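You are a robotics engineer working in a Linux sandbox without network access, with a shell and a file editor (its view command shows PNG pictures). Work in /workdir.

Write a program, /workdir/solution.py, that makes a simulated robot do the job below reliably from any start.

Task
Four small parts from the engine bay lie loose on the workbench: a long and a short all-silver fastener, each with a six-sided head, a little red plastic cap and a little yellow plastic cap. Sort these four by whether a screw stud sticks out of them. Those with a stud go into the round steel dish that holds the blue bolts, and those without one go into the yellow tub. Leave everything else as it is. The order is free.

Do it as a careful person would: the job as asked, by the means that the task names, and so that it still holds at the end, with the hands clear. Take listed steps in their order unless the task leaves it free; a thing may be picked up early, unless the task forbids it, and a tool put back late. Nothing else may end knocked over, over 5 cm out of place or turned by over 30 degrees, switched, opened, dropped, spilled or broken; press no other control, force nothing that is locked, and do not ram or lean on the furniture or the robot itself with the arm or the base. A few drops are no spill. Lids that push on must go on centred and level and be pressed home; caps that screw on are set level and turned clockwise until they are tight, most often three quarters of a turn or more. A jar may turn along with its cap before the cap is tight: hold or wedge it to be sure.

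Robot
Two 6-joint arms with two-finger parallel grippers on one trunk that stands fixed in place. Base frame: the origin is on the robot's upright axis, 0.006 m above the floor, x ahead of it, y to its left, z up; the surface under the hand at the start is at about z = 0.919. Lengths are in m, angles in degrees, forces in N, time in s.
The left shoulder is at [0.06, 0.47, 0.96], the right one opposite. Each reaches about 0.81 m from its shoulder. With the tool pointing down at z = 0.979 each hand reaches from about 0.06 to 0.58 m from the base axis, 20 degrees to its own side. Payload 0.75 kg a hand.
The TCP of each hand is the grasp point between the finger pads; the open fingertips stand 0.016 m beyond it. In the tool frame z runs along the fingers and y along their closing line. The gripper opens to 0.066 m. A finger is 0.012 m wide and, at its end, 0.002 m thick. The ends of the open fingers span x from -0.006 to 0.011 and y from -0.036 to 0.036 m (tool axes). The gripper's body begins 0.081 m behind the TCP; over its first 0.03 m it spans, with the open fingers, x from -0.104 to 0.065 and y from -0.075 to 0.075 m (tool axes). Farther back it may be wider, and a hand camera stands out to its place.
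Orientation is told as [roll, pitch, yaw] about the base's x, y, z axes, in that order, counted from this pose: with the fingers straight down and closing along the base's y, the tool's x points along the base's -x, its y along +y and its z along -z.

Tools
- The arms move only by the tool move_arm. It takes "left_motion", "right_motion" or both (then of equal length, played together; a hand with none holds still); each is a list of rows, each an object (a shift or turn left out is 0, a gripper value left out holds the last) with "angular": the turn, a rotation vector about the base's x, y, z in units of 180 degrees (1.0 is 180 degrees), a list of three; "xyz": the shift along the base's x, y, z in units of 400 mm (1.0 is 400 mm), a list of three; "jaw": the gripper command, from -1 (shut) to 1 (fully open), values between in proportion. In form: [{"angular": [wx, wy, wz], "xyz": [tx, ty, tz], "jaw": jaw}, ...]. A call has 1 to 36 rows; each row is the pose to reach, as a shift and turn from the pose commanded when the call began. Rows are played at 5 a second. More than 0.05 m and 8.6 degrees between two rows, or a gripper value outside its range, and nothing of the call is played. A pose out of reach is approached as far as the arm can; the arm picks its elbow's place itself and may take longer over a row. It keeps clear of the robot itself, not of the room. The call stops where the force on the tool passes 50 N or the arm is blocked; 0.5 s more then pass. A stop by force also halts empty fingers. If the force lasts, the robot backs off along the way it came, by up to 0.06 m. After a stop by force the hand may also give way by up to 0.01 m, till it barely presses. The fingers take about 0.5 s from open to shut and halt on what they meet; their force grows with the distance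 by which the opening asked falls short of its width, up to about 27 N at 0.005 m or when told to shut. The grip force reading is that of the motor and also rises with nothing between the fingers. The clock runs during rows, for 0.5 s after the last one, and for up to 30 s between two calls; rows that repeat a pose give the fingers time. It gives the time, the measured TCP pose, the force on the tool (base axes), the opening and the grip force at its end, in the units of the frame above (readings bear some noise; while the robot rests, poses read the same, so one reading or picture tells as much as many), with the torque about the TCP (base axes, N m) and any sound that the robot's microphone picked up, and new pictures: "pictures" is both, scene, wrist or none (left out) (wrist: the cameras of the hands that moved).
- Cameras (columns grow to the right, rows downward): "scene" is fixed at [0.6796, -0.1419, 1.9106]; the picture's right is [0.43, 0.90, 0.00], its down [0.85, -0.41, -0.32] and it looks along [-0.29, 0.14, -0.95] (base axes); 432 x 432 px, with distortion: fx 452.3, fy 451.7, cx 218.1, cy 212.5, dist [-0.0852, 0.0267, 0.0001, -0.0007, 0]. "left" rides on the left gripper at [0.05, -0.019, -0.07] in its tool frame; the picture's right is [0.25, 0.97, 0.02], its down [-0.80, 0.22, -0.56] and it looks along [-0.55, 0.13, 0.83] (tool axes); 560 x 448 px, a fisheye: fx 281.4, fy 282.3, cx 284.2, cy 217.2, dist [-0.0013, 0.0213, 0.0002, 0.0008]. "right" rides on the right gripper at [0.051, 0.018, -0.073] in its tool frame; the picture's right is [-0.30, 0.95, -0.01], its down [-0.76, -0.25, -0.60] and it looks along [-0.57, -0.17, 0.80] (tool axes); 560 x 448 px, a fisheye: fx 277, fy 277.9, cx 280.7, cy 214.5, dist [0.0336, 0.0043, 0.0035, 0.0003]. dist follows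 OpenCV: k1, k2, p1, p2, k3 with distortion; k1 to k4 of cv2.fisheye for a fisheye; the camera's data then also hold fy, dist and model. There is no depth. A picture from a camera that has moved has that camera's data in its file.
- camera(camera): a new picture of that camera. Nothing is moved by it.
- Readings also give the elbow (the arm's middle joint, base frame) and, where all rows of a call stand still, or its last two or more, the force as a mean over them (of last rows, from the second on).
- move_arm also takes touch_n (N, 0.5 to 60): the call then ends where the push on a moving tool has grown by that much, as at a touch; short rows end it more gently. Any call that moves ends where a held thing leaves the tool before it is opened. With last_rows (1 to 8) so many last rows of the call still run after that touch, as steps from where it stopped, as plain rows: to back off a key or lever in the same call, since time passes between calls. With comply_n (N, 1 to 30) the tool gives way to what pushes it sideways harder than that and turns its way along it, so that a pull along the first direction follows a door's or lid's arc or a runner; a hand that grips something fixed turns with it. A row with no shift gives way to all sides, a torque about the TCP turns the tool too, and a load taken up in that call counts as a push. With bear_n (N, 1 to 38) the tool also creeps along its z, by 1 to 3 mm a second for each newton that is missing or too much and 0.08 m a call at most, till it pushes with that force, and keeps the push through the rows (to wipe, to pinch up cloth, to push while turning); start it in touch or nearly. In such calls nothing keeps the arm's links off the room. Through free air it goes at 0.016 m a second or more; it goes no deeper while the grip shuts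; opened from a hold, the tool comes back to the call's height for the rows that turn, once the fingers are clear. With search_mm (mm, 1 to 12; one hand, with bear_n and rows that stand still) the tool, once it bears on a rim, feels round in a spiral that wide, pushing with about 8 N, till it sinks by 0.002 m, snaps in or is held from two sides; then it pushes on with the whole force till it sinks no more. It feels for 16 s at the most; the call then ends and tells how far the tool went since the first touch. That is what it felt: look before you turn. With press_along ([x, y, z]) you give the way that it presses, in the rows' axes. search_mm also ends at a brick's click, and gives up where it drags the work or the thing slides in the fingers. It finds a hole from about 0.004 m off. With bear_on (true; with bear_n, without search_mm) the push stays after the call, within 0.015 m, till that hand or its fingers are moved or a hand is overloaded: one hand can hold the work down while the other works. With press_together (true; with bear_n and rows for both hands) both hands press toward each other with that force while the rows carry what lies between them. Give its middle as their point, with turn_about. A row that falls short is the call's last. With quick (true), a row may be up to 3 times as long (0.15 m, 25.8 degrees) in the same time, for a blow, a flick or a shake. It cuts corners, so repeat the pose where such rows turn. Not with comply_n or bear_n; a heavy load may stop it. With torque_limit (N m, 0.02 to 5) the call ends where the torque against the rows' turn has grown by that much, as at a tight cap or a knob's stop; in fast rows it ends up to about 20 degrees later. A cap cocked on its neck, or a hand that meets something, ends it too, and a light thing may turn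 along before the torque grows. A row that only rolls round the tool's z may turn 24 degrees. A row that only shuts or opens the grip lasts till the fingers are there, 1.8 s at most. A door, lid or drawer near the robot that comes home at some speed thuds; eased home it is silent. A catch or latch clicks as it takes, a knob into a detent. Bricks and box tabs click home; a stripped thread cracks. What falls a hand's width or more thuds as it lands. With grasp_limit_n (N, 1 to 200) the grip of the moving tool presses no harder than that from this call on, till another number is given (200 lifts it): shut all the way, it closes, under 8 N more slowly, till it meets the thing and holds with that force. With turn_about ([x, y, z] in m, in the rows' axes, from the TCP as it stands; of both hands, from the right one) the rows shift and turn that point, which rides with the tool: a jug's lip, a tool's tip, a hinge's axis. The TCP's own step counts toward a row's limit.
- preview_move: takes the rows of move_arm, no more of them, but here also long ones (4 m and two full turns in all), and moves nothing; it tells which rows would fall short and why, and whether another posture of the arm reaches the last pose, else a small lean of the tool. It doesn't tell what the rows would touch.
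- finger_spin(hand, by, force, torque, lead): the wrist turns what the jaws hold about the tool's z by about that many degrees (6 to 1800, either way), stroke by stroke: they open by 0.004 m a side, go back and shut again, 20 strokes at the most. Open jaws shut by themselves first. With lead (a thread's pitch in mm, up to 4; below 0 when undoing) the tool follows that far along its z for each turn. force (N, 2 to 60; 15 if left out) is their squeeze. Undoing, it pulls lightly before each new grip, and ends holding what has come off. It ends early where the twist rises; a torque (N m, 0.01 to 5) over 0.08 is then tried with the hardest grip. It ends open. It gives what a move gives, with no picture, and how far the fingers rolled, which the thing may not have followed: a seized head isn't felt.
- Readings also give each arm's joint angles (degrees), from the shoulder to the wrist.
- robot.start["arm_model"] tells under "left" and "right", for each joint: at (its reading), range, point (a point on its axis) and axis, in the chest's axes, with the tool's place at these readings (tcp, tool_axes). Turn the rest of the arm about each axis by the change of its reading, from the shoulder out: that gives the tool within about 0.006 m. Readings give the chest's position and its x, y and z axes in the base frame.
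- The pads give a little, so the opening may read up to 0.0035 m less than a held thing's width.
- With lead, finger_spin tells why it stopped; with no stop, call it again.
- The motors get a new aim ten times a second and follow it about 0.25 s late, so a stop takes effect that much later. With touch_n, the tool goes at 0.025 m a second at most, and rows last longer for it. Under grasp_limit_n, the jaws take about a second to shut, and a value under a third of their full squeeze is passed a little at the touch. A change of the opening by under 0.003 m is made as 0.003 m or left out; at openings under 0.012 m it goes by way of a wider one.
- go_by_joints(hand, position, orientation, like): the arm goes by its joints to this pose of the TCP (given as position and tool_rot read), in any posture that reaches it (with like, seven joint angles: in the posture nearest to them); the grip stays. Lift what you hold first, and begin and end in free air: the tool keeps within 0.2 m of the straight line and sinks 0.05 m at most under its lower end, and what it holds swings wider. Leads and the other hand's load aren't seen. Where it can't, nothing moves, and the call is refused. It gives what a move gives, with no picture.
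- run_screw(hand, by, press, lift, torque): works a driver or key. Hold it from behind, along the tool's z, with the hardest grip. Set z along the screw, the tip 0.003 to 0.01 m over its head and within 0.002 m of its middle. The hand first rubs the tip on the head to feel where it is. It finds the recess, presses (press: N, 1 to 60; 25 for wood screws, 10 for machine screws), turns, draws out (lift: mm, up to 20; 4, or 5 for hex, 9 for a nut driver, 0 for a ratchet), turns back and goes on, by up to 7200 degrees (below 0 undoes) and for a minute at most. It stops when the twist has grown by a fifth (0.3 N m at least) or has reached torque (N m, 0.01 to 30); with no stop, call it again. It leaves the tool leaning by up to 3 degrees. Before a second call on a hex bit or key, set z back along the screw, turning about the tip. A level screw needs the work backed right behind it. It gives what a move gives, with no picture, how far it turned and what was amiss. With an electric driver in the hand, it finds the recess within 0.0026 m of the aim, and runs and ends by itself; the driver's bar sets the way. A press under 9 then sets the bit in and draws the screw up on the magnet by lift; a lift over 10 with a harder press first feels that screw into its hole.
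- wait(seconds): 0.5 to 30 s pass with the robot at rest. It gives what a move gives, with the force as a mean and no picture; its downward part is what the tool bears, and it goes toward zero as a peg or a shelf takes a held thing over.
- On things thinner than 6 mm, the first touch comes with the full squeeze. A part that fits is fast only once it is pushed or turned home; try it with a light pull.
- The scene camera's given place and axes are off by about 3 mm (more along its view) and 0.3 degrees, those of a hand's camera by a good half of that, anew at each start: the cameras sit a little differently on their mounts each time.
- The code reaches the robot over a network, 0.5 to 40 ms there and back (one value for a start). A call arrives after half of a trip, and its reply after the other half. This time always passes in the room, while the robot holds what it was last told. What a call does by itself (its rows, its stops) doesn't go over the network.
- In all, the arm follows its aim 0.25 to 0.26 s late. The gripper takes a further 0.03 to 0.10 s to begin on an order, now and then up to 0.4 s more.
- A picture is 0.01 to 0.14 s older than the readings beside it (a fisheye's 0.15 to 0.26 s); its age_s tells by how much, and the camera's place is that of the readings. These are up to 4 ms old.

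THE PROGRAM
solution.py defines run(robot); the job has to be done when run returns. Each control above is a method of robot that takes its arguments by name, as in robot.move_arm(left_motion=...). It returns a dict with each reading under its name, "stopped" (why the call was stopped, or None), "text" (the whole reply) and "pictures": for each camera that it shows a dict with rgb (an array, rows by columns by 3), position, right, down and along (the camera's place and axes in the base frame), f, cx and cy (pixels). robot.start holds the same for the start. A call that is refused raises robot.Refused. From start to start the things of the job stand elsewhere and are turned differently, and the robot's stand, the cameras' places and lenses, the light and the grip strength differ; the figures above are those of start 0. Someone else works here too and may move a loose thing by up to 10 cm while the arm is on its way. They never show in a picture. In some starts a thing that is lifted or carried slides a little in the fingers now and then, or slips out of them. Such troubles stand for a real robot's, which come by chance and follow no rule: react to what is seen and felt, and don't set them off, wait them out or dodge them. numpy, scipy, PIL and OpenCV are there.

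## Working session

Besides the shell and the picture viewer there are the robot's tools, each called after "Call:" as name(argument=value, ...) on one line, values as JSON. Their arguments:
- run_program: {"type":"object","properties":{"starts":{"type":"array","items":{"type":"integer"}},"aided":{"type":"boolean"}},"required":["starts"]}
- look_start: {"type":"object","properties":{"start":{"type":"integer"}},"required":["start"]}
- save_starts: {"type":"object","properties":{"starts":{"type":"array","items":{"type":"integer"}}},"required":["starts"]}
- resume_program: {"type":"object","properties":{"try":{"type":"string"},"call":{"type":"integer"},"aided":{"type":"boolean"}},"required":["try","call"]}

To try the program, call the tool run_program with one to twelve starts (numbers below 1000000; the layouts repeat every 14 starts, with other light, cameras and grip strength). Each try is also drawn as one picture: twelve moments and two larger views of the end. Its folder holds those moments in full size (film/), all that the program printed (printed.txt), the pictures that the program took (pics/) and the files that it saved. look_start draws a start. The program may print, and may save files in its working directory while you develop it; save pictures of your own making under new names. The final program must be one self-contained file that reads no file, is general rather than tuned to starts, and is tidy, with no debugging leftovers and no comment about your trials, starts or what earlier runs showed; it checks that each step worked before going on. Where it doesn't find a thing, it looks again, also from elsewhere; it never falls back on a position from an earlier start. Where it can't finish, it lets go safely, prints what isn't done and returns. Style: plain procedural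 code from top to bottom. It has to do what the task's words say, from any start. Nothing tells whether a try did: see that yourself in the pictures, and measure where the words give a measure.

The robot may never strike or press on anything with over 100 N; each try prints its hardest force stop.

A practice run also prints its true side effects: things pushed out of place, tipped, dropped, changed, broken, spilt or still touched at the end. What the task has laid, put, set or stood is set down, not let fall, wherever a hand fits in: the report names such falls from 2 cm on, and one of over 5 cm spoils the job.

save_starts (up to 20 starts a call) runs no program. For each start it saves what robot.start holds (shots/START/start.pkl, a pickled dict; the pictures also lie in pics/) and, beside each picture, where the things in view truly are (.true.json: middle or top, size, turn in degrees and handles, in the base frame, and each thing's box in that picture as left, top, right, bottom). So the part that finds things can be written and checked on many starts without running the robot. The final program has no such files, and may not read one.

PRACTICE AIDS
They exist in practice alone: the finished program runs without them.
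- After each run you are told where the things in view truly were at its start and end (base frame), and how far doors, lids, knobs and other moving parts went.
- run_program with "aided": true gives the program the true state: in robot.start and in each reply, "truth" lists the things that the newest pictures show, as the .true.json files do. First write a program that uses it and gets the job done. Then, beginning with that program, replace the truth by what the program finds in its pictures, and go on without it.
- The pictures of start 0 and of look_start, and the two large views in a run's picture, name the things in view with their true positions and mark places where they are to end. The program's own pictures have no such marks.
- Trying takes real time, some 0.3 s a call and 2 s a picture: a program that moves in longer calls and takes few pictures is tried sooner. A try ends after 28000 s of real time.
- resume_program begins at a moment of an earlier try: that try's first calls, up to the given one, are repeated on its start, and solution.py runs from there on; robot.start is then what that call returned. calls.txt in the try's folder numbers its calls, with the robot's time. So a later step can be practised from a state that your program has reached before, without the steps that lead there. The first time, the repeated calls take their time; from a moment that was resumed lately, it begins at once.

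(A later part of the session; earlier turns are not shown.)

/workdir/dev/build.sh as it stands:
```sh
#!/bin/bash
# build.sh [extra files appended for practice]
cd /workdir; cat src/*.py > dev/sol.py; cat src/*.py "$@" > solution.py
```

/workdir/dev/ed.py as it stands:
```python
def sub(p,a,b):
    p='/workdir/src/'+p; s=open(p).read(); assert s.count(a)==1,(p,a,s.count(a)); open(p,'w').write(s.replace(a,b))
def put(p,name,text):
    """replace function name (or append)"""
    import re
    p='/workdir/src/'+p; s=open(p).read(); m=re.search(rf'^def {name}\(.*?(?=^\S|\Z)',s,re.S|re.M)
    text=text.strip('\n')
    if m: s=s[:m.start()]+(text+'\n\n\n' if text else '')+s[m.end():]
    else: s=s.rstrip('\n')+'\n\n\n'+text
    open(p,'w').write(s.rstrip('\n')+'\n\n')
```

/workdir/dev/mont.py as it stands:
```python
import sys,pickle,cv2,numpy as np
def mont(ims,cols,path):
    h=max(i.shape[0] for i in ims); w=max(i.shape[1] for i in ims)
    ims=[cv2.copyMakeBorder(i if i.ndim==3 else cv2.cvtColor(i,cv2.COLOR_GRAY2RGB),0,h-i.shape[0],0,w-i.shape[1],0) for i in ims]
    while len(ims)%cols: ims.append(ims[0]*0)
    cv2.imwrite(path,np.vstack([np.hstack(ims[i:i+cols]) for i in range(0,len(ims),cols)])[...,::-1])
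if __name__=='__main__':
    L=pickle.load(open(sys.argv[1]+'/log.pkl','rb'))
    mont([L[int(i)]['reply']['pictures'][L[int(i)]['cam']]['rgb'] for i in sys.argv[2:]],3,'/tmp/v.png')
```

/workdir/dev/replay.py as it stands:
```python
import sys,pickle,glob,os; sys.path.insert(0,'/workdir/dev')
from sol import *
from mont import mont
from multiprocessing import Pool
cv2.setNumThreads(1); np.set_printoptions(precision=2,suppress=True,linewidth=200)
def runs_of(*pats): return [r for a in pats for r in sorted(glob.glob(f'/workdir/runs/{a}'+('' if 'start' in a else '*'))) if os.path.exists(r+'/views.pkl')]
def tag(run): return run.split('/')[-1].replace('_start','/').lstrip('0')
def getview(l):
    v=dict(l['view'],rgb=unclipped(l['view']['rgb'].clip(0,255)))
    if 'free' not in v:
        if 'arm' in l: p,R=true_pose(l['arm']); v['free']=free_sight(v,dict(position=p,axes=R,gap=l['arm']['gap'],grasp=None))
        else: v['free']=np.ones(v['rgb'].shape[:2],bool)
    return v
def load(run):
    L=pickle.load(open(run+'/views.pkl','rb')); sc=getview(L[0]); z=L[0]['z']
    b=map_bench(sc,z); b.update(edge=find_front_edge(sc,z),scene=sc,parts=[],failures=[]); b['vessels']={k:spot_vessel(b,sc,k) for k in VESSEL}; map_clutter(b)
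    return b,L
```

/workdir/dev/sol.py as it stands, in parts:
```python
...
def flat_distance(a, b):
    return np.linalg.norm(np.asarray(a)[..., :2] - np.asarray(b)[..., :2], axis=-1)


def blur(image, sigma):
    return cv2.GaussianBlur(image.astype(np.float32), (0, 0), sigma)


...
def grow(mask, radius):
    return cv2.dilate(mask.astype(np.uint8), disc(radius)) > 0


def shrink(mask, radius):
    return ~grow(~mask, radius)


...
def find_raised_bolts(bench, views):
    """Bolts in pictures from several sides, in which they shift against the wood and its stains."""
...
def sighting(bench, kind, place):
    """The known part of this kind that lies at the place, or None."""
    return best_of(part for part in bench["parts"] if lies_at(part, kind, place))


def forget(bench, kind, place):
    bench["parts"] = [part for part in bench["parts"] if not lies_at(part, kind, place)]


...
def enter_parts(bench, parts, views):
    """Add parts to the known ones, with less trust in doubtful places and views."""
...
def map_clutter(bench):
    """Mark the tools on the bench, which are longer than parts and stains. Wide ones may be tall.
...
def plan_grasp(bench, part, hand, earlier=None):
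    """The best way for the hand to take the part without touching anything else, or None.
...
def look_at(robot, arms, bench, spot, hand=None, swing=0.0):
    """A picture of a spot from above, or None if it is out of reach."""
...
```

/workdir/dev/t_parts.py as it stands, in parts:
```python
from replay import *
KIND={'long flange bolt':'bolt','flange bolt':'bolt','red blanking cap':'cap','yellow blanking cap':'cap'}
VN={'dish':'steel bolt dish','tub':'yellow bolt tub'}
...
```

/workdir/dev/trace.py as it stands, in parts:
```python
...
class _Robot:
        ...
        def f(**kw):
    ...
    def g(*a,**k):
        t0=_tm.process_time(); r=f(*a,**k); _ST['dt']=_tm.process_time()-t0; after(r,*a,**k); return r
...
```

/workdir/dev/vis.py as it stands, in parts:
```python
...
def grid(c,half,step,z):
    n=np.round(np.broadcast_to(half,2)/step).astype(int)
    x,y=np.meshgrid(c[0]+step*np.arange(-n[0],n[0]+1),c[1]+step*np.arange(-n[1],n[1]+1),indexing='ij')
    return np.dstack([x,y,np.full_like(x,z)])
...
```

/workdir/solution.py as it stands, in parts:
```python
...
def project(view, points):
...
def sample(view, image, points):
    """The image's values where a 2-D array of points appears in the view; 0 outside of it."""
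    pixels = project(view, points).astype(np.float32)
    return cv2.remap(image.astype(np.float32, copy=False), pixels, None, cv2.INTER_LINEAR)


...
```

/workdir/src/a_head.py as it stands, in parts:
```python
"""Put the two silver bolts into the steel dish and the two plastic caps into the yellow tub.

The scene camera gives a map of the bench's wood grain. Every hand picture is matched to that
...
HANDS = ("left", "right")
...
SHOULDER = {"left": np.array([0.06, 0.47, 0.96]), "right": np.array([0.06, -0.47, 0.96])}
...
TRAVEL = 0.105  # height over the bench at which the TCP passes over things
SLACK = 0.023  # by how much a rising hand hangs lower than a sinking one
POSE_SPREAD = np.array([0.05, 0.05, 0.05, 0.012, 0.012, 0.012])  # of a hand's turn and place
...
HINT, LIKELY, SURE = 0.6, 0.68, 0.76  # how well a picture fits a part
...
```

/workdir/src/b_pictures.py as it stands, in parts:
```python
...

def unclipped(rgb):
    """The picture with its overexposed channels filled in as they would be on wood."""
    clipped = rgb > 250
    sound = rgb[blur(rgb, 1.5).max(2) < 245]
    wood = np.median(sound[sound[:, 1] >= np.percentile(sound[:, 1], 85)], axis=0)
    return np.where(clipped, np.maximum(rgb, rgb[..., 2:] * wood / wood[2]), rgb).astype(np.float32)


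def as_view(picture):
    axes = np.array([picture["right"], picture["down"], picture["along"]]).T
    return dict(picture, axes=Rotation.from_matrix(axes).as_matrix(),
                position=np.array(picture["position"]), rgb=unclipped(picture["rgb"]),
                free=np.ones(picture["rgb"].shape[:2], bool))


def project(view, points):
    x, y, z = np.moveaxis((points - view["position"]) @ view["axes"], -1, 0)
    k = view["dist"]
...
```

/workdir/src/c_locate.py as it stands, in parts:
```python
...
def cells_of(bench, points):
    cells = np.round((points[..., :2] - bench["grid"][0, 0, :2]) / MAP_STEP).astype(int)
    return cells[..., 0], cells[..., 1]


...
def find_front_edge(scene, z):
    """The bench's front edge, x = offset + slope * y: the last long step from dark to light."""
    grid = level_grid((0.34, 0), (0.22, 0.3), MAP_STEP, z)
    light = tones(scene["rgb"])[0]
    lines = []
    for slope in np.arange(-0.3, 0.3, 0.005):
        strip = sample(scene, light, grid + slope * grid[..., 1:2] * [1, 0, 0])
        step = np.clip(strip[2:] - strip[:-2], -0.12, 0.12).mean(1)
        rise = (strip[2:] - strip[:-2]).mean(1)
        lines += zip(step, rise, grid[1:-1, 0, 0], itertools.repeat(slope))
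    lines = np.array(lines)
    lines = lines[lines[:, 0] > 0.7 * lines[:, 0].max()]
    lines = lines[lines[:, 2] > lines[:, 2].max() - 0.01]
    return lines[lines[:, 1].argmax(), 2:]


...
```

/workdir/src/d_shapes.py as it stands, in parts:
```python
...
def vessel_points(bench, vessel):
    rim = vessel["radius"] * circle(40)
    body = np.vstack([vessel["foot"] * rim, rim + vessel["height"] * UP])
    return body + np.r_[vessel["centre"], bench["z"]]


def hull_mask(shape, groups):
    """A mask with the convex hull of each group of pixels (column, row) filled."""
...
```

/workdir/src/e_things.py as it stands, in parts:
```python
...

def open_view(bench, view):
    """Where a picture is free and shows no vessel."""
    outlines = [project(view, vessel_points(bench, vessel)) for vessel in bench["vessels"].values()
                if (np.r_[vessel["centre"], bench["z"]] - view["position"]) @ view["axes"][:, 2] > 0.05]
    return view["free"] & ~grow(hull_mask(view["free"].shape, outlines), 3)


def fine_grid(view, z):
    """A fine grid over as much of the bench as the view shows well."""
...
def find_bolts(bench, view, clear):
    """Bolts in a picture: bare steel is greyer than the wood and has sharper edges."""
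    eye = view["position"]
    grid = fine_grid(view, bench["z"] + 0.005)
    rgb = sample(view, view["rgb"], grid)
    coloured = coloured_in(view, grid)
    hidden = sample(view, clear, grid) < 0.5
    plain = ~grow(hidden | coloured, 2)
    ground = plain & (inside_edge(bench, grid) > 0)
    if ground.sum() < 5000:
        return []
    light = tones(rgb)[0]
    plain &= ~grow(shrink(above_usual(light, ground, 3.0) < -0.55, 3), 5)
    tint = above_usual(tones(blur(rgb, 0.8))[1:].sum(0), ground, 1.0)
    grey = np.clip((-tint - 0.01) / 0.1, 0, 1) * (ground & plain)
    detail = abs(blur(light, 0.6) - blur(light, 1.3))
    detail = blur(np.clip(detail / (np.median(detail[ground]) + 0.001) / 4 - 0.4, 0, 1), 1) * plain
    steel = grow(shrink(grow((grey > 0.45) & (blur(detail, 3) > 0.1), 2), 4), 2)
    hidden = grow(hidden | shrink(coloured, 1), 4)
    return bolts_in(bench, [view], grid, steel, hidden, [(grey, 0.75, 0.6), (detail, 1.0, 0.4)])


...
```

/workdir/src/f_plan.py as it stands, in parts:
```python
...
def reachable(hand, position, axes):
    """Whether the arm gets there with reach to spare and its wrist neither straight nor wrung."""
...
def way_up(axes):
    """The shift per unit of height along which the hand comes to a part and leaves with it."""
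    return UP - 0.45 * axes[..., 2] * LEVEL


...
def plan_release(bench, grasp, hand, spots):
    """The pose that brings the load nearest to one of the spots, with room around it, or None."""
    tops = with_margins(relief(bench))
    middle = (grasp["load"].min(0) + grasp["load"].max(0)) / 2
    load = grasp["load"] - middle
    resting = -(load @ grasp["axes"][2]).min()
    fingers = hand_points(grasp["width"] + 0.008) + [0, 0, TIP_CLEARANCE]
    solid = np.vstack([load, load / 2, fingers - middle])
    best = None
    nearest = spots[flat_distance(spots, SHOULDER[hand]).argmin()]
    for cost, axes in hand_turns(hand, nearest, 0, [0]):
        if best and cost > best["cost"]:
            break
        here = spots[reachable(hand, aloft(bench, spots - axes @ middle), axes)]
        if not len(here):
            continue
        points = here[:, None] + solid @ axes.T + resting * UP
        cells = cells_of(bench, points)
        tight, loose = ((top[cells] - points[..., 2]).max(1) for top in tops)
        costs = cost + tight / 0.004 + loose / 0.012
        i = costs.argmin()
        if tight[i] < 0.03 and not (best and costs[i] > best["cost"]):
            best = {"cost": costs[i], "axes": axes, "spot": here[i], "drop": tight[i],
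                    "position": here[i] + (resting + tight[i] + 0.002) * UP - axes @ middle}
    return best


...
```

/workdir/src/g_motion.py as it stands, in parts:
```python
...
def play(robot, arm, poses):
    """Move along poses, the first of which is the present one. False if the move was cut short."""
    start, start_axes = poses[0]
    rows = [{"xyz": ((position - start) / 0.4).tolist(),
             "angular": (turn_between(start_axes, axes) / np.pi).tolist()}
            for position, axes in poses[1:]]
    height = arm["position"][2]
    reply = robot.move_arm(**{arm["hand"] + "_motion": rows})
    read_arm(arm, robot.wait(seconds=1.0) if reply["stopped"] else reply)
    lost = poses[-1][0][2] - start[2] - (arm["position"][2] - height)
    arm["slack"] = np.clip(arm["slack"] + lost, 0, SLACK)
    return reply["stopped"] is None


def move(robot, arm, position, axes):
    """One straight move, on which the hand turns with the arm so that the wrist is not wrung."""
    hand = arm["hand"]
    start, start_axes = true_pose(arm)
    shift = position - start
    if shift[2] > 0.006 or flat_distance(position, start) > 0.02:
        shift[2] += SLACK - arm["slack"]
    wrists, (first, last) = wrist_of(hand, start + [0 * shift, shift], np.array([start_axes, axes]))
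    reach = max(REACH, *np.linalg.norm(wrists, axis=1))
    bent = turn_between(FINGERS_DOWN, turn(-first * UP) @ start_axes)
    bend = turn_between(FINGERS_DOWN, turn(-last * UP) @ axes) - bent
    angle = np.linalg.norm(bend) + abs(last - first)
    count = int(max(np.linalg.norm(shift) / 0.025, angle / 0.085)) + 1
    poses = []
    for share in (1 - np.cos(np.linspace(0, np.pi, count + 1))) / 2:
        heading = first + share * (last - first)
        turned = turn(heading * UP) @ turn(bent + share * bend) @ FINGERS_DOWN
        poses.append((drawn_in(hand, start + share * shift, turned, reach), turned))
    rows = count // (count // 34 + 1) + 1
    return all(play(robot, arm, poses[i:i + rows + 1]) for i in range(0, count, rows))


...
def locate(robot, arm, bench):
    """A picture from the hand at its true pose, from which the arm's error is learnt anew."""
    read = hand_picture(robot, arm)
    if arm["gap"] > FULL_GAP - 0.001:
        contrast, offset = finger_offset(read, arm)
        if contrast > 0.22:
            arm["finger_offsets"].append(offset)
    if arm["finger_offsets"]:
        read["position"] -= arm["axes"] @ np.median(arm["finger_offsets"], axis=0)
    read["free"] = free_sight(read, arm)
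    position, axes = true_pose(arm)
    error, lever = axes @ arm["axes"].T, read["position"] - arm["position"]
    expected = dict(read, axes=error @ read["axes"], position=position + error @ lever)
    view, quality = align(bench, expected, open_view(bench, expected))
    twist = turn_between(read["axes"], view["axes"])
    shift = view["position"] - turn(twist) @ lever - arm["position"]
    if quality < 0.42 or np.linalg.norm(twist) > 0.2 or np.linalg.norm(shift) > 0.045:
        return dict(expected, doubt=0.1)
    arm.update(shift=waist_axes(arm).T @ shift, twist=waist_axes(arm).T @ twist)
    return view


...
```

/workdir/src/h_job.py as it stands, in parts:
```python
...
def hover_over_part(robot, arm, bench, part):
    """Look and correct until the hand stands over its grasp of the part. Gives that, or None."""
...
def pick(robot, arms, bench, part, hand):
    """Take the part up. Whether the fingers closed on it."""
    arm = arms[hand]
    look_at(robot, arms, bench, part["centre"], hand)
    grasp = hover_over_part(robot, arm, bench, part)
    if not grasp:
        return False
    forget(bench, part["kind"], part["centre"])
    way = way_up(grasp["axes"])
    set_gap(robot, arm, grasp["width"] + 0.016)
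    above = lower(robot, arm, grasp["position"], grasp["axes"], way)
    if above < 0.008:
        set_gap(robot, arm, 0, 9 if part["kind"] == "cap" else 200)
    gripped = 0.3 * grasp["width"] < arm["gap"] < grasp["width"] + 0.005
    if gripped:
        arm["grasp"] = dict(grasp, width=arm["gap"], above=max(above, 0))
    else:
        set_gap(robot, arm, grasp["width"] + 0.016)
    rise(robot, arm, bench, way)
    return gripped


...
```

View /tmp/v.png

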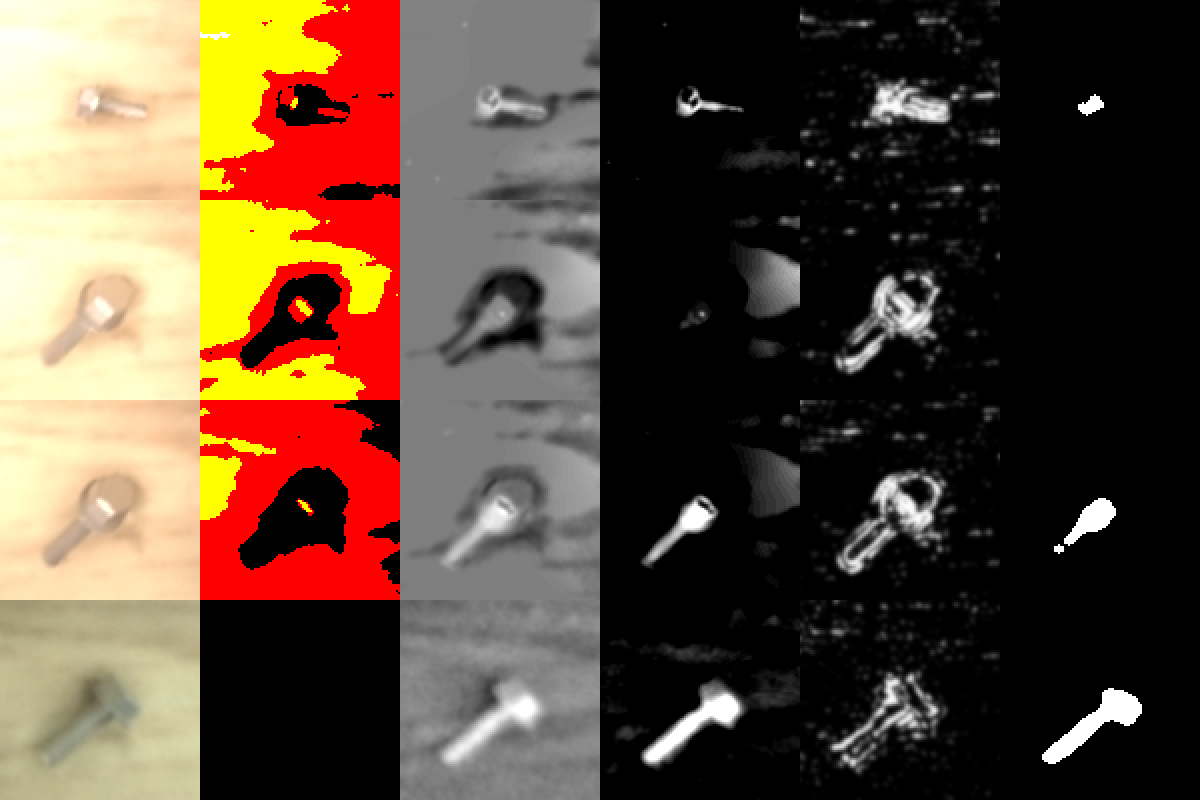

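```bash
cd /workdir/dev && cat > t_clip.py <<'E'
from replay import *
def est_old(rgb):
    sound = rgb[blur(rgb, 1.5).max(2) < 245]
    wood = np.median(sound[sound[:, 1] >= np.percentile(sound[:, 1], 85)], axis=0)
    return wood[:2]/wood[2]
def est_new(rgb):
    o=[]
    for c in (0,1):
        cl=rgb[...,c]>250
        big=grow(shrink(cl,3),3)
        border=grow(big,3)&~cl&(rgb[...,c]>235)
        o.append(np.median(rgb[border,c]/(rgb[border,2]+1.)) if border.any() else 0)
    return np.array(o)
def one(run):
    L=pickle.load(open(run+'/views.pkl','rb')); out={}
    for i,l in enumerate(L):
        rgb=l['view']['rgb'].clip(0,255).astype(np.float32); f=(rgb>250).mean((0,1))
        if f.max()>0.05: out.setdefault(l['arm']['hand'] if 'arm' in l else 'scene',[]).append(np.r_[f,est_old(rgb),est_new(rgb)])
    return tag(run),out
for t,o in Pool(2).map(one,runs_of(*sys.argv[1:])):
    for k,v in o.items():
        v=np.array(v); g=v[v[:,1]>0.02]; r=lambda a:f'{a.min():.2f}-{np.median(a):.2f}-{a.max():.2f}' if len(a) else '-'
        print(t,k,len(v),'clip',v[:,:3].max(0),'oldR',r(v[:,3]),'newR',r(v[:,5]),'oldG',r(g[:,4]),'newG',r(g[:,6]))
E
python3 t_clip.py 009 010 011 013 016 017
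```

```text
9/10 scene 6 clip [0.1  0.02 0.01] oldR 1.44-1.44-1.44 newR 1.41-1.41-1.41 oldG - newG -
9/10 left 3 clip [0.13 0.07 0.07] oldR 1.28-1.28-1.28 newR 0.98-1.26-1.27 oldG 1.19-1.20-1.20 newG 0.99-1.16-1.19
9/12 left 16 clip [0.41 0.1  0.01] oldR 1.43-1.47-1.49 newR 1.42-1.46-1.48 oldG 1.21-1.21-1.21 newG 1.14-1.17-1.20
9/12 right 9 clip [0.22 0.11 0.01] oldR 1.33-1.35-1.38 newR 1.28-1.31-1.34 oldG 1.24-1.25-1.25 newG 1.17-1.19-1.22
9/18 left 10 clip [0.28 0.16 0.01] oldR 1.24-1.34-1.41 newR 1.34-1.42-1.45 oldG 1.17-1.18-1.21 newG 1.18-1.20-1.23
9/18 right 24 clip [0.35 0.22 0.04] oldR 1.11-1.35-1.42 newR 1.13-1.32-1.41 oldG 1.06-1.20-1.24 newG 1.11-1.18-1.22
9/19 right 2 clip [0.12 0.08 0.  ] oldR 1.39-1.41-1.43 newR 1.39-1.40-1.42 oldG 1.33-1.34-1.35 newG 1.28-1.29-1.30
9/6 right 4 clip [0.1  0.01 0.  ] oldR 1.38-1.40-1.40 newR 1.39-1.39-1.40 oldG - newG -
10/28 left 4 clip [0.12 0.03 0.  ] oldR 1.27-1.28-1.28 newR 1.20-1.23-1.28 oldG 1.18-1.19-1.19 newG 1.12-1.14-1.16
10/28 right 1 clip [0.12 0.04 0.  ] oldR 1.39-1.39-1.39 newR 1.36-1.36-1.36 oldG 1.28-1.28-1.28 newG 1.23-1.23-1.23
10/29 left 2 clip [0.32 0.18 0.  ] oldR 1.43-1.44-1.45 newR 1.42-1.43-1.45 oldG 1.33-1.33-1.33 newG 1.29-1.31-1.33
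10/30 left 8 clip [0.15 0.   0.  ] oldR 1.43-1.44-1.48 newR 1.42-1.44-1.46 oldG - newG -
10/30 right 5 clip [0.18 0.   0.  ] oldR 1.48-1.50-1.51 newR 1.45-1.47-1.49 oldG - newG -
10/31 left 12 clip [0.15 0.07 0.06] oldR 1.30-1.32-1.34 newR 1.26-1.31-1.33 oldG 1.20-1.22-1.23 newG 1.18-1.19-1.23
10/32 right 28 clip [0.42 0.23 0.02] oldR 1.43-1.49-1.53 newR 1.45-1.50-1.53 oldG 1.26-1.32-1.34 newG 1.21-1.30-1.32
10/32 left 1 clip [0.1  0.08 0.01] oldR 1.25-1.25-1.25 newR 1.24-1.24-1.24 oldG 1.22-1.22-1.22 newG 1.20-1.20-1.20
10/33 scene 8 clip [0.31 0.01 0.01] oldR 1.47-1.48-1.48 newR 1.47-1.47-1.47 oldG - newG -
10/33 left 23 clip [0.42 0.29 0.13] oldR 1.25-1.30-1.35 newR 1.23-1.32-1.36 oldG 1.13-1.18-1.20 newG 1.14-1.17-1.19
10/33 right 2 clip [0.24 0.   0.  ] oldR 1.52-1.52-1.53 newR 1.31-1.40-1.49 oldG - newG -
10/34 right 24 clip [0.46 0.28 0.03] oldR 1.19-1.35-1.41 newR 1.35-1.39-1.41 oldG 1.10-1.18-1.22 newG 1.18-1.20-1.21
10/35 right 1 clip [0.06 0.   0.  ] oldR 1.53-1.53-1.53 newR 1.51-1.51-1.51 oldG - newG -
10/36 scene 19 clip [0.09 0.   0.  ] oldR 1.57-1.57-1.57 newR 1.51-1.51-1.52 oldG - newG -
10/36 left 1 clip [0.06 0.   0.  ] oldR 1.48-1.48-1.48 newR 1.40-1.40-1.40 oldG - newG -
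10/36 right 11 clip [0.34 0.19 0.02] oldR 1.22-1.32-1.40 newR 1.14-1.24-1.37 oldG 1.10-1.20-1.23 newG 1.13-1.14-1.17
10/37 right 19 clip [0.46 0.13 0.  ] oldR 1.79-1.88-2.04 newR 1.62-1.69-1.81 oldG 1.39-1.44-1.49 newG 1.29-1.34-1.37
10/37 left 1 clip [0.07 0.02 0.  ] oldR 1.31-1.31-1.31 newR 1.46-1.46-1.46 oldG - newG -
11/31 left 2 clip [0.12 0.04 0.  ] oldR 1.34-1.34-1.34 newR 1.29-1.30-1.31 oldG 1.23-1.23-1.23 newG 1.22-1.22-1.22
11/36 scene 6 clip [0.09 0.   0.  ] oldR 1.57-1.57-1.57 newR 1.51-1.52-1.52 oldG - newG -
11/36 left 22 clip [0.49 0.13 0.  ] oldR 1.34-1.61-1.77 newR 1.40-1.72-1.79 oldG 1.13-1.28-1.36 newG 1.23-1.29-1.31
11/36 right 8 clip [0.27 0.11 0.01] oldR 1.22-1.33-1.38 newR 1.20-1.27-1.34 oldG 1.11-1.20-1.21 newG 1.13-1.15-1.16
11/38 right 3 clip [0.11 0.   0.  ] oldR 1.60-1.60-1.61 newR 1.54-1.54-1.57 oldG - newG -
11/40 right 5 clip [0.21 0.05 0.05] oldR 1.59-1.61-1.61 newR 1.55-1.57-1.59 oldG 1.32-1.32-1.32 newG 1.00-1.00-1.00
11/40 left 1 clip [0.12 0.06 0.01] oldR 1.33-1.33-1.33 newR 1.34-1.34-1.34 oldG 1.28-1.28-1.28 newG 1.28-1.28-1.28
13/22 right 2 clip [0.23 0.   0.  ] oldR 1.61-1.64-1.67 newR 1.57-1.61-1.65 oldG - newG -
13/22 left 1 clip [0.1 0.  0. ] oldR 1.25-1.25-1.25 newR 1.55-1.55-1.55 oldG - newG -
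13/33 scene 8 clip [0.31 0.01 0.01] oldR 1.47-1.48-1.48 newR 1.47-1.47-1.47 oldG - newG -
13/33 left 11 clip [0.21 0.14 0.06] oldR 1.18-1.29-1.32 newR 1.27-1.32-1.34 oldG 1.09-1.17-1.19 newG 1.13-1.17-1.18
13/33 right 3 clip [0.35 0.01 0.  ] oldR 1.53-1.55-1.58 newR 1.48-1.51-1.52 oldG - newG -
13/36 scene 9 clip [0.09 0.   0.  ] oldR 1.57-1.57-1.57 newR 1.51-1.51-1.52 oldG - newG -
13/36 left 19 clip [0.38 0.13 0.01] oldR 1.30-1.48-1.80 newR 1.40-1.71-1.76 oldG 1.15-1.16-1.36 newG 1.23-1.29-1.32
13/36 right 4 clip [0.25 0.13 0.01] oldR 1.18-1.30-1.36 newR 1.25-1.32-1.34 oldG 1.07-1.18-1.21 newG 1.12-1.16-1.17
16/58 right 3 clip [0.17 0.   0.  ] oldR 1.73-1.74-1.76 newR 1.71-1.74-1.75 oldG - newG -
16/58 left 3 clip [0.1 0.  0. ] oldR 1.47-1.48-1.48 newR 1.48-1.48-1.49 oldG - newG -
16/59 right 6 clip [0.23 0.   0.  ] oldR 1.51-1.53-1.54 newR 1.50-1.52-1.53 oldG - newG -
16/60 right 1 clip [0.05 0.   0.  ] oldR 1.44-1.44-1.44 newR 1.44-1.44-1.44 oldG - newG -
16/61 right 8 clip [0.17 0.05 0.  ] oldR 1.35-1.39-1.39 newR 1.36-1.38-1.40 oldG 1.25-1.27-1.27 newG 1.23-1.24-1.24
17/42 left 2 clip [0.13 0.   0.  ] oldR 1.57-1.57-1.57 newR 1.56-1.56-1.57 oldG - newG -
17/52 right 8 clip [0.29 0.08 0.  ] oldR 1.52-1.53-1.54 newR 1.46-1.50-1.53 oldG 1.36-1.36-1.37 newG 1.31-1.34-1.36
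17/52 left 5 clip [0.22 0.17 0.05] oldR 1.18-1.35-1.39 newR 1.36-1.39-1.41 oldG 1.15-1.26-1.27 newG 1.26-1.27-1.29
17/53 left 13 clip [0.42 0.25 0.04] oldR 1.31-1.46-1.53 newR 1.51-1.54-1.57 oldG 1.13-1.22-1.26 newG 1.23-1.25-1.26
17/53 right 1 clip [0.09 0.06 0.  ] oldR 1.32-1.32-1.32 newR 1.30-1.30-1.30 oldG 1.27-1.27-1.27 newG 1.26-1.26-1.26
17/54 left 2 clip [0.11 0.   0.  ] oldR 1.48-1.49-1.49 newR 1.46-1.47-1.48 oldG - newG -
17/55 left 12 clip [0.24 0.05 0.01] oldR 1.41-1.46-1.48 newR 1.45-1.46-1.51 oldG 1.25-1.26-1.26 newG 1.26-1.26-1.26
17/55 right 14 clip [0.36 0.11 0.01] oldR 1.42-1.49-1.51 newR 1.44-1.49-1.51 oldG 1.21-1.24-1.26 newG 1.20-1.23-1.23
17/88 left 8 clip [0.13 0.02 0.01] oldR 1.43-1.50-1.51 newR 1.49-1.50-1.50 oldG - newG -
17/88 right 19 clip [0.26 0.03 0.  ] oldR 1.39-1.49-1.53 newR 1.42-1.49-1.52 oldG 1.22-1.23-1.23 newG 1.16-1.17-1.18
17/89 left 8 clip [0.3  0.09 0.01] oldR 1.34-1.49-1.51 newR 1.40-1.49-1.51 oldG 1.25-1.25-1.25 newG 1.24-1.24-1.24
17/89 right 8 clip [0.15 0.14 0.01] oldR 1.26-1.30-1.32 newR 1.12-1.23-1.31 oldG 1.26-1.28-1.28 newG 1.22-1.24-1.27
17/92 scene 7 clip [0.08 0.   0.  ] oldR 1.46-1.47-1.47 newR 1.46-1.46-1.47 oldG - newG -
17/92 right 20 clip [0.47 0.41 0.07] oldR 1.09-1.27-1.34 newR 0.00-1.25-1.31 oldG 1.09-1.22-1.24 newG 1.15-1.20-1.23
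17/92 left 1 clip [0.   0.08 0.01] oldR 1.07-1.07-1.07 newR 0.97-0.97-0.97 oldG 1.14-1.14-1.14 newG 1.13-1.13-1.13
```

```bash
cd /workdir/dev && cat > t_clip2.py <<'E'
import replay, t_parts, sol
from replay import *
from t_parts import one
def est_old(rgb):
    sound = rgb[blur(rgb, 1.5).max(2) < 245]
    wood = np.median(sound[sound[:, 1] >= np.percentile(sound[:, 1], 85)], axis=0)
    return wood[:2]/wood[2]
def est_new(rgb,q=50):
    o=[]
    for c in (0,1):
        cl=rgb[...,c]>250
        border=grow(shrink(cl,3),6)&~cl&(rgb[...,c]>235)
        o.append(np.percentile(rgb[border,c]/(rgb[border,2]+1.),q) if border.any() else 0)
    return np.array(o)
def est_p(rgb,q):
    sound = rgb[blur(rgb, 1.5).max(2) < 245]+1.
    b=sound[sound[:, 1] >= np.percentile(sound[:, 1], 85)]
    return np.percentile(b[:,:2]/b[:,2:],q,axis=0)
M={'old':est_old,'new':est_new,'max':lambda r:np.maximum(est_old(r),est_new(r)),'new80':lambda r:est_new(r,80),'p70':lambda r:est_p(r,70),'p80':lambda r:est_p(r,80)}
runs=runs_of(*[f'{a:03d}_start{b}' for a,b in ((9,12),(9,18),(10,32),(10,33),(10,34),(10,37),(13,36),(17,53),(17,92),(17,55),(17,88),(17,52))])
for k in sys.argv[1:]:
    def unc(rgb): return np.where(rgb>250,np.maximum(rgb,rgb[...,2:]*np.r_[M[k](rgb),1]),rgb).astype(np.float32)
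    replay.unclipped=unc
    D=[d for d in sum(Pool(2).map(one,runs,1),[]) if not d['scene']]
    pickle.dump(D,open(f'/tmp/D_{k}.pkl','wb'))
    for kind in('bolt','cap'):
        S=lambda c:[d for d in D if d['kind']==kind and d['cls']==c]
        g=sorted(d['score'] for d in S('good') if d['aim'])
        print(k,kind,{c:len(S(c)) for c in('good','bad','miss')},'aimed',len(g),np.percentile(g,[0,5,15,50]).round(2),'false',np.round(sorted(d['score'] for d in S('false'))[-4:],2),[d['tag'] for d in S('miss')][:12])
E
time python3 t_clip2.py old new max new80 p70 p80
```

```text
old bolt {'good': 173, 'bad': 13, 'miss': 4} aimed 102 [0.72 0.77 0.82 0.86] false [0.71 0.71 0.71 0.74] ['13/36/36', '13/36/39', '17/53/24', '17/53/27']
old cap {'good': 64, 'bad': 2, 'miss': 0} aimed 45 [0.92 0.93 0.96 0.98] false [0.63 0.63 0.66 0.71] []
new bolt {'good': 175, 'bad': 13, 'miss': 3} aimed 104 [0.71 0.76 0.82 0.86] false [0.7  0.71 0.71 0.74] ['13/36/25', '13/36/36', '13/36/39']
new cap {'good': 64, 'bad': 2, 'miss': 0} aimed 45 [0.92 0.93 0.96 0.98] false [0.63 0.63 0.66 0.71] []
max bolt {'good': 177, 'bad': 13, 'miss': 3} aimed 104 [0.71 0.78 0.82 0.86] false [0.71 0.71 0.71 0.74] ['13/36/25', '13/36/36', '13/36/39']
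max cap {'good': 64, 'bad': 2, 'miss': 0} aimed 45 [0.92 0.93 0.96 0.98] false [0.63 0.63 0.66 0.71] []
new80 bolt {'good': 175, 'bad': 16, 'miss': 3} aimed 102 [0.72 0.79 0.82 0.87] false [0.73 0.74 0.75 0.79] ['13/36/25', '13/36/36', '13/36/39']
new80 cap {'good': 63, 'bad': 2, 'miss': 0} aimed 45 [0.92 0.93 0.96 0.98] false [0.6  0.63 0.66 0.71] []
p70 bolt {'good': 178, 'bad': 15, 'miss': 2} aimed 104 [0.71 0.77 0.82 0.86] false [0.72 0.74 0.74 0.78] ['13/36/36', '13/36/39']
p70 cap {'good': 64, 'bad': 2, 'miss': 0} aimed 45 [0.92 0.93 0.96 0.98] false [0.63 0.63 0.66 0.71] []
p80 bolt {'good': 176, 'bad': 17, 'miss': 3} aimed 102 [0.72 0.75 0.81 0.87] false [0.74 0.75 0.77 0.79] ['13/36/36', '13/36/39', '17/53/24']
p80 cap {'good': 63, 'bad': 2, 'miss': 0} aimed 45 [0.92 0.93 0.96 0.98] false [0.63 0.63 0.66 0.71] []
real	8m47.379s
user	16m26.171s
sys	0m30.045s
```

```bash
cd /workdir/dev && python3 - <<'E'
from ed import *
put('b_pictures.py','unclipped','''
def unclipped(rgb):
    """The picture with overexposed red and green filled in from blue, as they would be on wood.

    That has the colour of the bright pixels or of those around the glare, whichever is less grey.
    """
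    rgb = rgb.astype(np.float32)
    red, green, blue = np.moveaxis(rgb, -1, 0)
    sound = blur(rgb, 1.5).max(2) < 245
    bright = sound & (green >= np.percentile(green[sound], 85))
    for channel in (red, green):
        glare, ratios = channel > 250, channel / (blue + 1)
        around = grow(shrink(glare, 3), 6) & ~glare & (channel > 235) & (ratios < 2)
        ratio = max(np.median(ratios[wood]) for wood in (bright, around) if wood.sum() > 500)
        channel[glare] = np.maximum(channel, ratio * blue)[glare]
    return rgb
''')
put('h_job.py','examine','''
def examine(robot, arms, bench, kind, spot, hand=None):
    """The part that lies at the spot, or None. Until it is sure, it is viewed from other sides."""
    views = []
    for swing in (0, 0.9, -0.9):
        forget(bench, kind, spot)
        views.append(look_at(robot, arms, bench, spot, hand, swing))
        part = sighting(bench, kind, spot)
        if not views[-1] or (part and part["score"] > SURE):
            return part
    if kind == "bolt":
        forget(bench, kind, spot)
        enter_parts(bench, find_raised_bolts(bench, views), views)
    return sighting(bench, kind, spot)
''')
sub('h_job.py','''    look_at(robot, arms, bench, part["centre"], hand)
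    grasp = hover_over_part(robot, arm, bench, part)
''','''    look_at(robot, arms, bench, part["centre"], hand)
    if not (part.get("by_parallax") or sighting(bench, part["kind"], part["centre"])):
        part = examine(robot, arms, bench, part["kind"], part["centre"], hand)
    grasp = part and hover_over_part(robot, arm, bench, part)
''')
E
./build.sh dev/trace.py; time python3 t_parts.py bolt 017_start53 017_start92 017_start55 016_start78
```

```text
scene good [0.69 0.72 0.79 0.81 0.83 0.83 0.85 0.9 ]
scene miss []
scene false [0.58 0.59 0.68]
{'good': 51, 'bad': 2, 'miss': 0, 'false': 22}
aimed 39 yaw sd 2.0 size 0.5+-1.8 min score [0.73 0.75 0.77 0.78 0.78 0.78 0.79 0.8  0.81 0.82]
real	0m23.845s
user	0m42.341s
sys	0m2.106s
```

View /tmp/bolt.png

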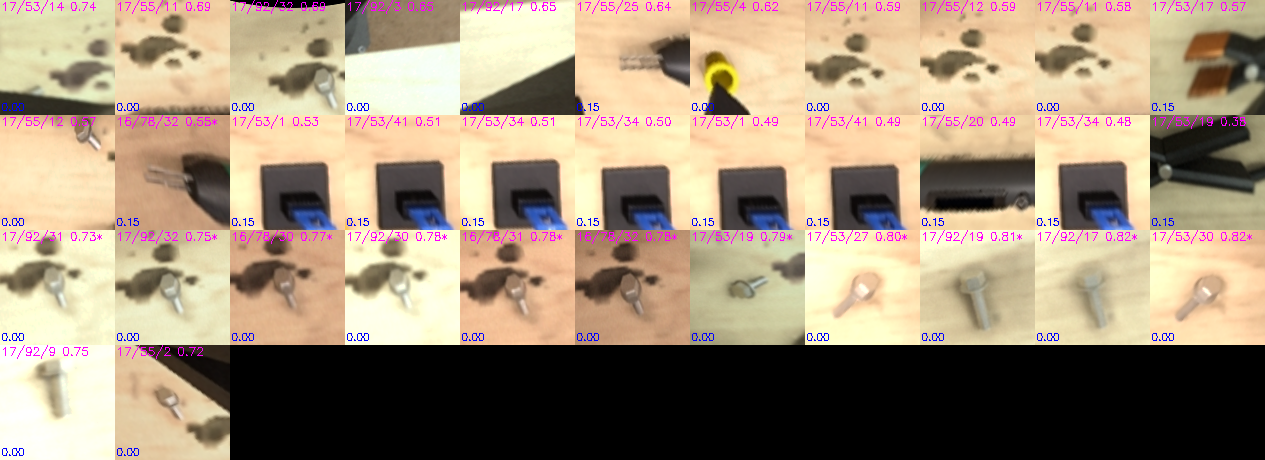

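```bash
cd /workdir/dev && cat > t_gen.py <<'E'
from replay import *
from t_parts import KIND,VN
def one(run):
    b,L=load(run); T=L[0]['truth']; out=[]
    b['vessels']=L[3]['vessels']; map_clutter(b); b['relays']=[]
    off=np.mean([b['vessels'][k]['centre']-L[3]['truth'][VN[k]]['centre'][:2] for k in VN],0)
    for n in KIND:
        c=T[n]['centre'][:2]+off; cs=[]
        for p in [dict(kind='cap',radius=0.013,yaw=0,centre=c)]+[dict(kind='bolt',length=0.036,yaw=a,centre=c-0.008*np.array([np.cos(a),np.sin(a)])) for a in np.radians(range(0,360,45))]:
            g=[plan_grasp(b,p,h) for h in HANDS]; cs.append(min([x['cost'] for x in g if x]+[99]))
        if max(cs)>4: out.append(f"{tag(run)} {n[:6]} {c} reach {min(flat_distance(c,SHOULDER[h]) for h in HANDS):.2f} gap {min(flat_distance(c,v['centre'])-v['radius'] for v in b['vessels'].values()):.3f} {np.round(cs,1).tolist()}")
    return out
runs=runs_of(*[f'016_start{s}' for s in (58,59,60,61,62,78)],*[f'017_start{s}' for s in (42,43,49,51,52,53,54,55)])
for o in Pool(2).map(one,runs,1):
    for l in o: print(l)
E
time python3 t_gen.py
```

```text
16/61 flange [ 0.64 -0.18] reach 0.65 gap 0.076 [5.7, 10.2, 9.7, 12.7, 23.5, 9.2, 6.6, 22.3, 9.4]
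17/55 flange [ 0.58 -0.05] reach 0.67 gap 0.091 [1.9, 1.0, 2.2, 7.0, 3.1, 5.5, 1.7, 2.0, 1.1]
real	0m37.286s
user	1m9.367s
sys	0m4.365s
```

```bash
cd /workdir && cat > dev/build.sh <<'E'
#!/bin/bash
# build.sh [extra files appended for practice]
cd /workdir
python3 - <<'P'
import glob
open('dev/sol.py','w').write('\n\n\n'.join(open(f).read().strip('\n') for f in sorted(glob.glob('src/*.py')))+'\n')
P
cat dev/sol.py "$@" > solution.py
E
dev/build.sh; wc -l solution.py; awk 'length>100{print NR": "length": "$0}' solution.py; python3 - <<'E'
import ast,re
s=open('/workdir/solution.py').read(); t=ast.parse(s)
names=[n.name for n in t.body if isinstance(n,ast.FunctionDef)]+[x.id for n in t.body if isinstance(n,ast.Assign) for x in ast.walk(n.targets[0]) if isinstance(x,ast.Name)]
print('unused',[n for n in names if len(re.findall(rf'\b{n}\b',s))<2])
import builtins
G=set(names)|set(dir(builtins))|{'np','cv2','itertools','ndimage','optimize','Rotation'}
for f in t.body:
    if isinstance(f,ast.FunctionDef):
        st={x.id for x in ast.walk(f) if isinstance(x,ast.Name) and isinstance(x.ctx,ast.Store)}|{a.arg for a in ast.walk(f) if isinstance(a,ast.arg)}|{g.name for g in ast.walk(f) if isinstance(g,ast.FunctionDef) and g is not f}
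        ld={x.id for x in ast.walk(f) if isinstance(x,ast.Name) and isinstance(x.ctx,ast.Load)}
        if st-ld-{'_'}: print(f.name,'unused',st-ld-{'_'})
        if ld-st-G: print(f.name,'undefined',ld-st-G)
        if st&set(names): print(f.name,'shadows',st&set(names))
E
```

```text
1332 solution.py
369: 101:     """Where a hand's picture lies within the lens and is not hidden by the fingers or their load."""
395: 101:         outer, inner = (sample(view, light, (edges + offset + way) @ arm["axes"].T + arm["position"])
513: 104:                 if (np.r_[vessel["centre"], bench["z"]] - view["position"]) @ view["axes"][:, 2] > 0.05]
561: 101:     """The bolt, with its size and pose, that covers the cues best: each an image, slim and share."""
728: 101:     fine = reachable(hand, position, turns) & reachable(hand, position + 0.08 * way_up(turns), turns)
812: 102:         tight, loose = (max((top[cells_of(bench, points)] - points[..., 2]).max(), 0) for top in tops)
unused ['run']
find_front_edge shadows {'rise'}
find_bolts unused {'eye'}
```

```bash
cd /workdir/dev && python3 - <<'E'
import json,glob,collections
c=collections.Counter()
for f in glob.glob('/workdir/shots/*/pics/*scene*.true.json'):
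    d=json.load(open(f)); d=d if isinstance(d,list) else d.get('things',d)
    for t in d:
        if 'flange' in t['name'] or 'blanking' in t['name']: c[t['name'],t.get('tilt')]+=1
print(c)
from ed import *
sub('d_shapes.py','''"""Where a hand's picture lies within the lens and is not hidden by the fingers or their load."""''','''"""Where a hand's picture lies within the lens and is not hidden by fingers or load."""''')
sub('d_shapes.py','''        outer, inner = (sample(view, light, (edges + offset + way) @ arm["axes"].T + arm["position"])
                        for way in (width * outward, -width * outward))
''','''        outer, inner = (sample(view, light, (points + offset) @ arm["axes"].T + arm["position"])
                        for points in (edges + width * outward, edges - width * outward))
''')
put('e_things.py','open_view','''
def open_view(bench, view):
    """Where a picture is free and shows no vessel."""
    eye, ahead = view["position"], view["axes"][:, 2]
    outlines = [project(view, vessel_points(bench, vessel)) for vessel in bench["vessels"].values()
                if (np.r_[vessel["centre"], bench["z"]] - eye) @ ahead > 0.05]
    return view["free"] & ~grow(hull_mask(view["free"].shape, outlines), 3)
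''')
sub('e_things.py','''"""The bolt, with its size and pose, that covers the cues best: each an image, slim and share."""''','''"""The size and pose of bolt that covers the cues best: each an image, slimness and share."""''')
sub('e_things.py','''    """Bolts in a picture: bare steel is greyer than the wood and has sharper edges."""
    eye = view["position"]
''','''    """Bolts in a picture: bare steel is greyer than the wood and has sharper edges."""
''')
sub('f_plan.py','''    fine = reachable(hand, position, turns) & reachable(hand, position + 0.08 * way_up(turns), turns)
''','''    above = position + HOVER * way_up(turns)
    fine = reachable(hand, position, turns) & reachable(hand, above, turns)
''')
sub('h_job.py','''+ 0.08 * way_up''','''+ HOVER * way_up''')
sub('a_head.py','''SLACK = 0.023''','''HOVER = 0.08  # height over a grasp from which the hand takes its last look
SLACK = 0.023''')
sub('f_plan.py','''        tight, loose = (max((top[cells_of(bench, points)] - points[..., 2]).max(), 0) for top in tops)
''','''        cells = cells_of(bench, points)
        tight, loose = ((top[cells] - points[..., 2]).max(initial=0) for top in tops)
''')
sub('c_locate.py','''        step = np.clip(strip[2:] - strip[:-2], -0.12, 0.12).mean(1)
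        rise = (strip[2:] - strip[:-2]).mean(1)
        lines += zip(step, rise, grid[1:-1, 0, 0], itertools.repeat(slope))
''','''        step = strip[2:] - strip[:-2]
        length = np.clip(step, -0.12, 0.12).mean(1)
        lines += zip(length, step.mean(1), grid[1:-1, 0, 0], itertools.repeat(slope))
''')
sub('g_motion.py','np.linalg.norm(shift) / 0.025','np.linalg.norm(shift) / 0.022')
sub('g_motion.py','''    reply = robot.move_arm(**{arm["hand"] + "_motion": rows})
''','''    try:
        reply = robot.move_arm(**{arm["hand"] + "_motion": rows})
    except robot.Refused:
        return False
''')
sub('a_head.py','''"""Put the two silver bolts into the steel dish and the two plastic caps into the yellow tub.
''','''"""Sort four loose parts: two bolts (with a stud) into the steel dish, two caps into the yellow tub.
''')
E
./build.sh; awk 'length>100{print NR": "length": "$0}' ../solution.py; head -48 ../solution.py; ./build.sh dev/trace.py
```

```text
Counter({('flange bolt', 12): 20, ('red blanking cap', 0): 20, ('yellow blanking cap', 0): 20, ('long flange bolt', 9): 18, ('long flange bolt', 10): 2})
"""Sort four loose parts: two bolts (with a stud) into the steel dish, two caps into the yellow tub.

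The scene camera gives a map of the bench's wood grain. Every hand picture is matched to that
map, which tells where the hand truly is; parts and vessels are measured in the same frame.
A part that no single arm can bring to its vessel is set down where the other arm reaches it.
Lengths are in metres and angles in radians.
"""
import itertools

import cv2
import numpy as np
from scipy import ndimage, optimize
from scipy.spatial.transform import Rotation

HANDS = ("left", "right")
OTHER = {"left": "right", "right": "left"}
SHOULDER = {"left": np.array([0.06, 0.47, 0.96]), "right": np.array([0.06, -0.47, 0.96])}
FINGERS_DOWN = np.diag([-1.0, 1.0, -1.0])
UP = np.array([0.0, 0.0, 1.0])
LEVEL = 1 - UP
ARM_LENGTH = 0.606  # shoulder to wrist, stretched
REACH = 0.585  # the same, with a reserve for the soft joints
HAND_LENGTH = 0.2  # wrist to TCP
EMPTY_GAP, FULL_GAP = 0.0015, 0.066
TIP = np.array([0.0045, 0.0, 0.016])  # middle between the fingertips, tool axes
TIP_CLEARANCE = 0.003  # keeps the thin fingertips from catching in a vessel's floor
TRAVEL = 0.105  # height over the bench at which the TCP passes over things
HOVER = 0.08  # height over a grasp from which the hand takes its last look
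SLACK = 0.023  # by how much a rising hand hangs lower than a sinking one
POSE_SPREAD = np.array([0.05, 0.05, 0.05, 0.012, 0.012, 0.012])  # of a hand's turn and place

GOAL = {"cap": "tub", "bolt": "dish"}  # there are two parts of each kind
BOLT_LENGTHS = (0.020, 0.025, 0.032, 0.042)  # the short and the long one, each small and large
FLANGE_RADII = (0.0058, 0.0072, 0.0077, 0.0101)
CAP_HEIGHT = 1.2  # in radii
VESSEL = {"dish": {"radii": (0.052, 0.088), "height": 0.035, "foot": 0.76, "mark": "blue"},
          "tub": {"radii": (0.036, 0.058), "height": 0.057, "foot": 0.84, "mark": "yellow"}}
FLOOR = 0.005  # thickness of a vessel's floor
CONTENT = 0.023  # height over the bench of what lies in a vessel
HINT, LIKELY, SURE = 0.6, 0.68, 0.76  # how well a picture fits a part

MAP_STEP = 0.002
FINE_STEP = 0.0007


# ---------------------------------------------------------------- pictures

def turn(vector):
```

```bash
cd /workdir && dev/build.sh && python3 -c "import solution" && grep -c "truth\|pickle\|open(" solution.py; md5sum solution.py
```

```text
0
2b2ba2f2f5bf85cf22c15f7700368261  solution.py
```

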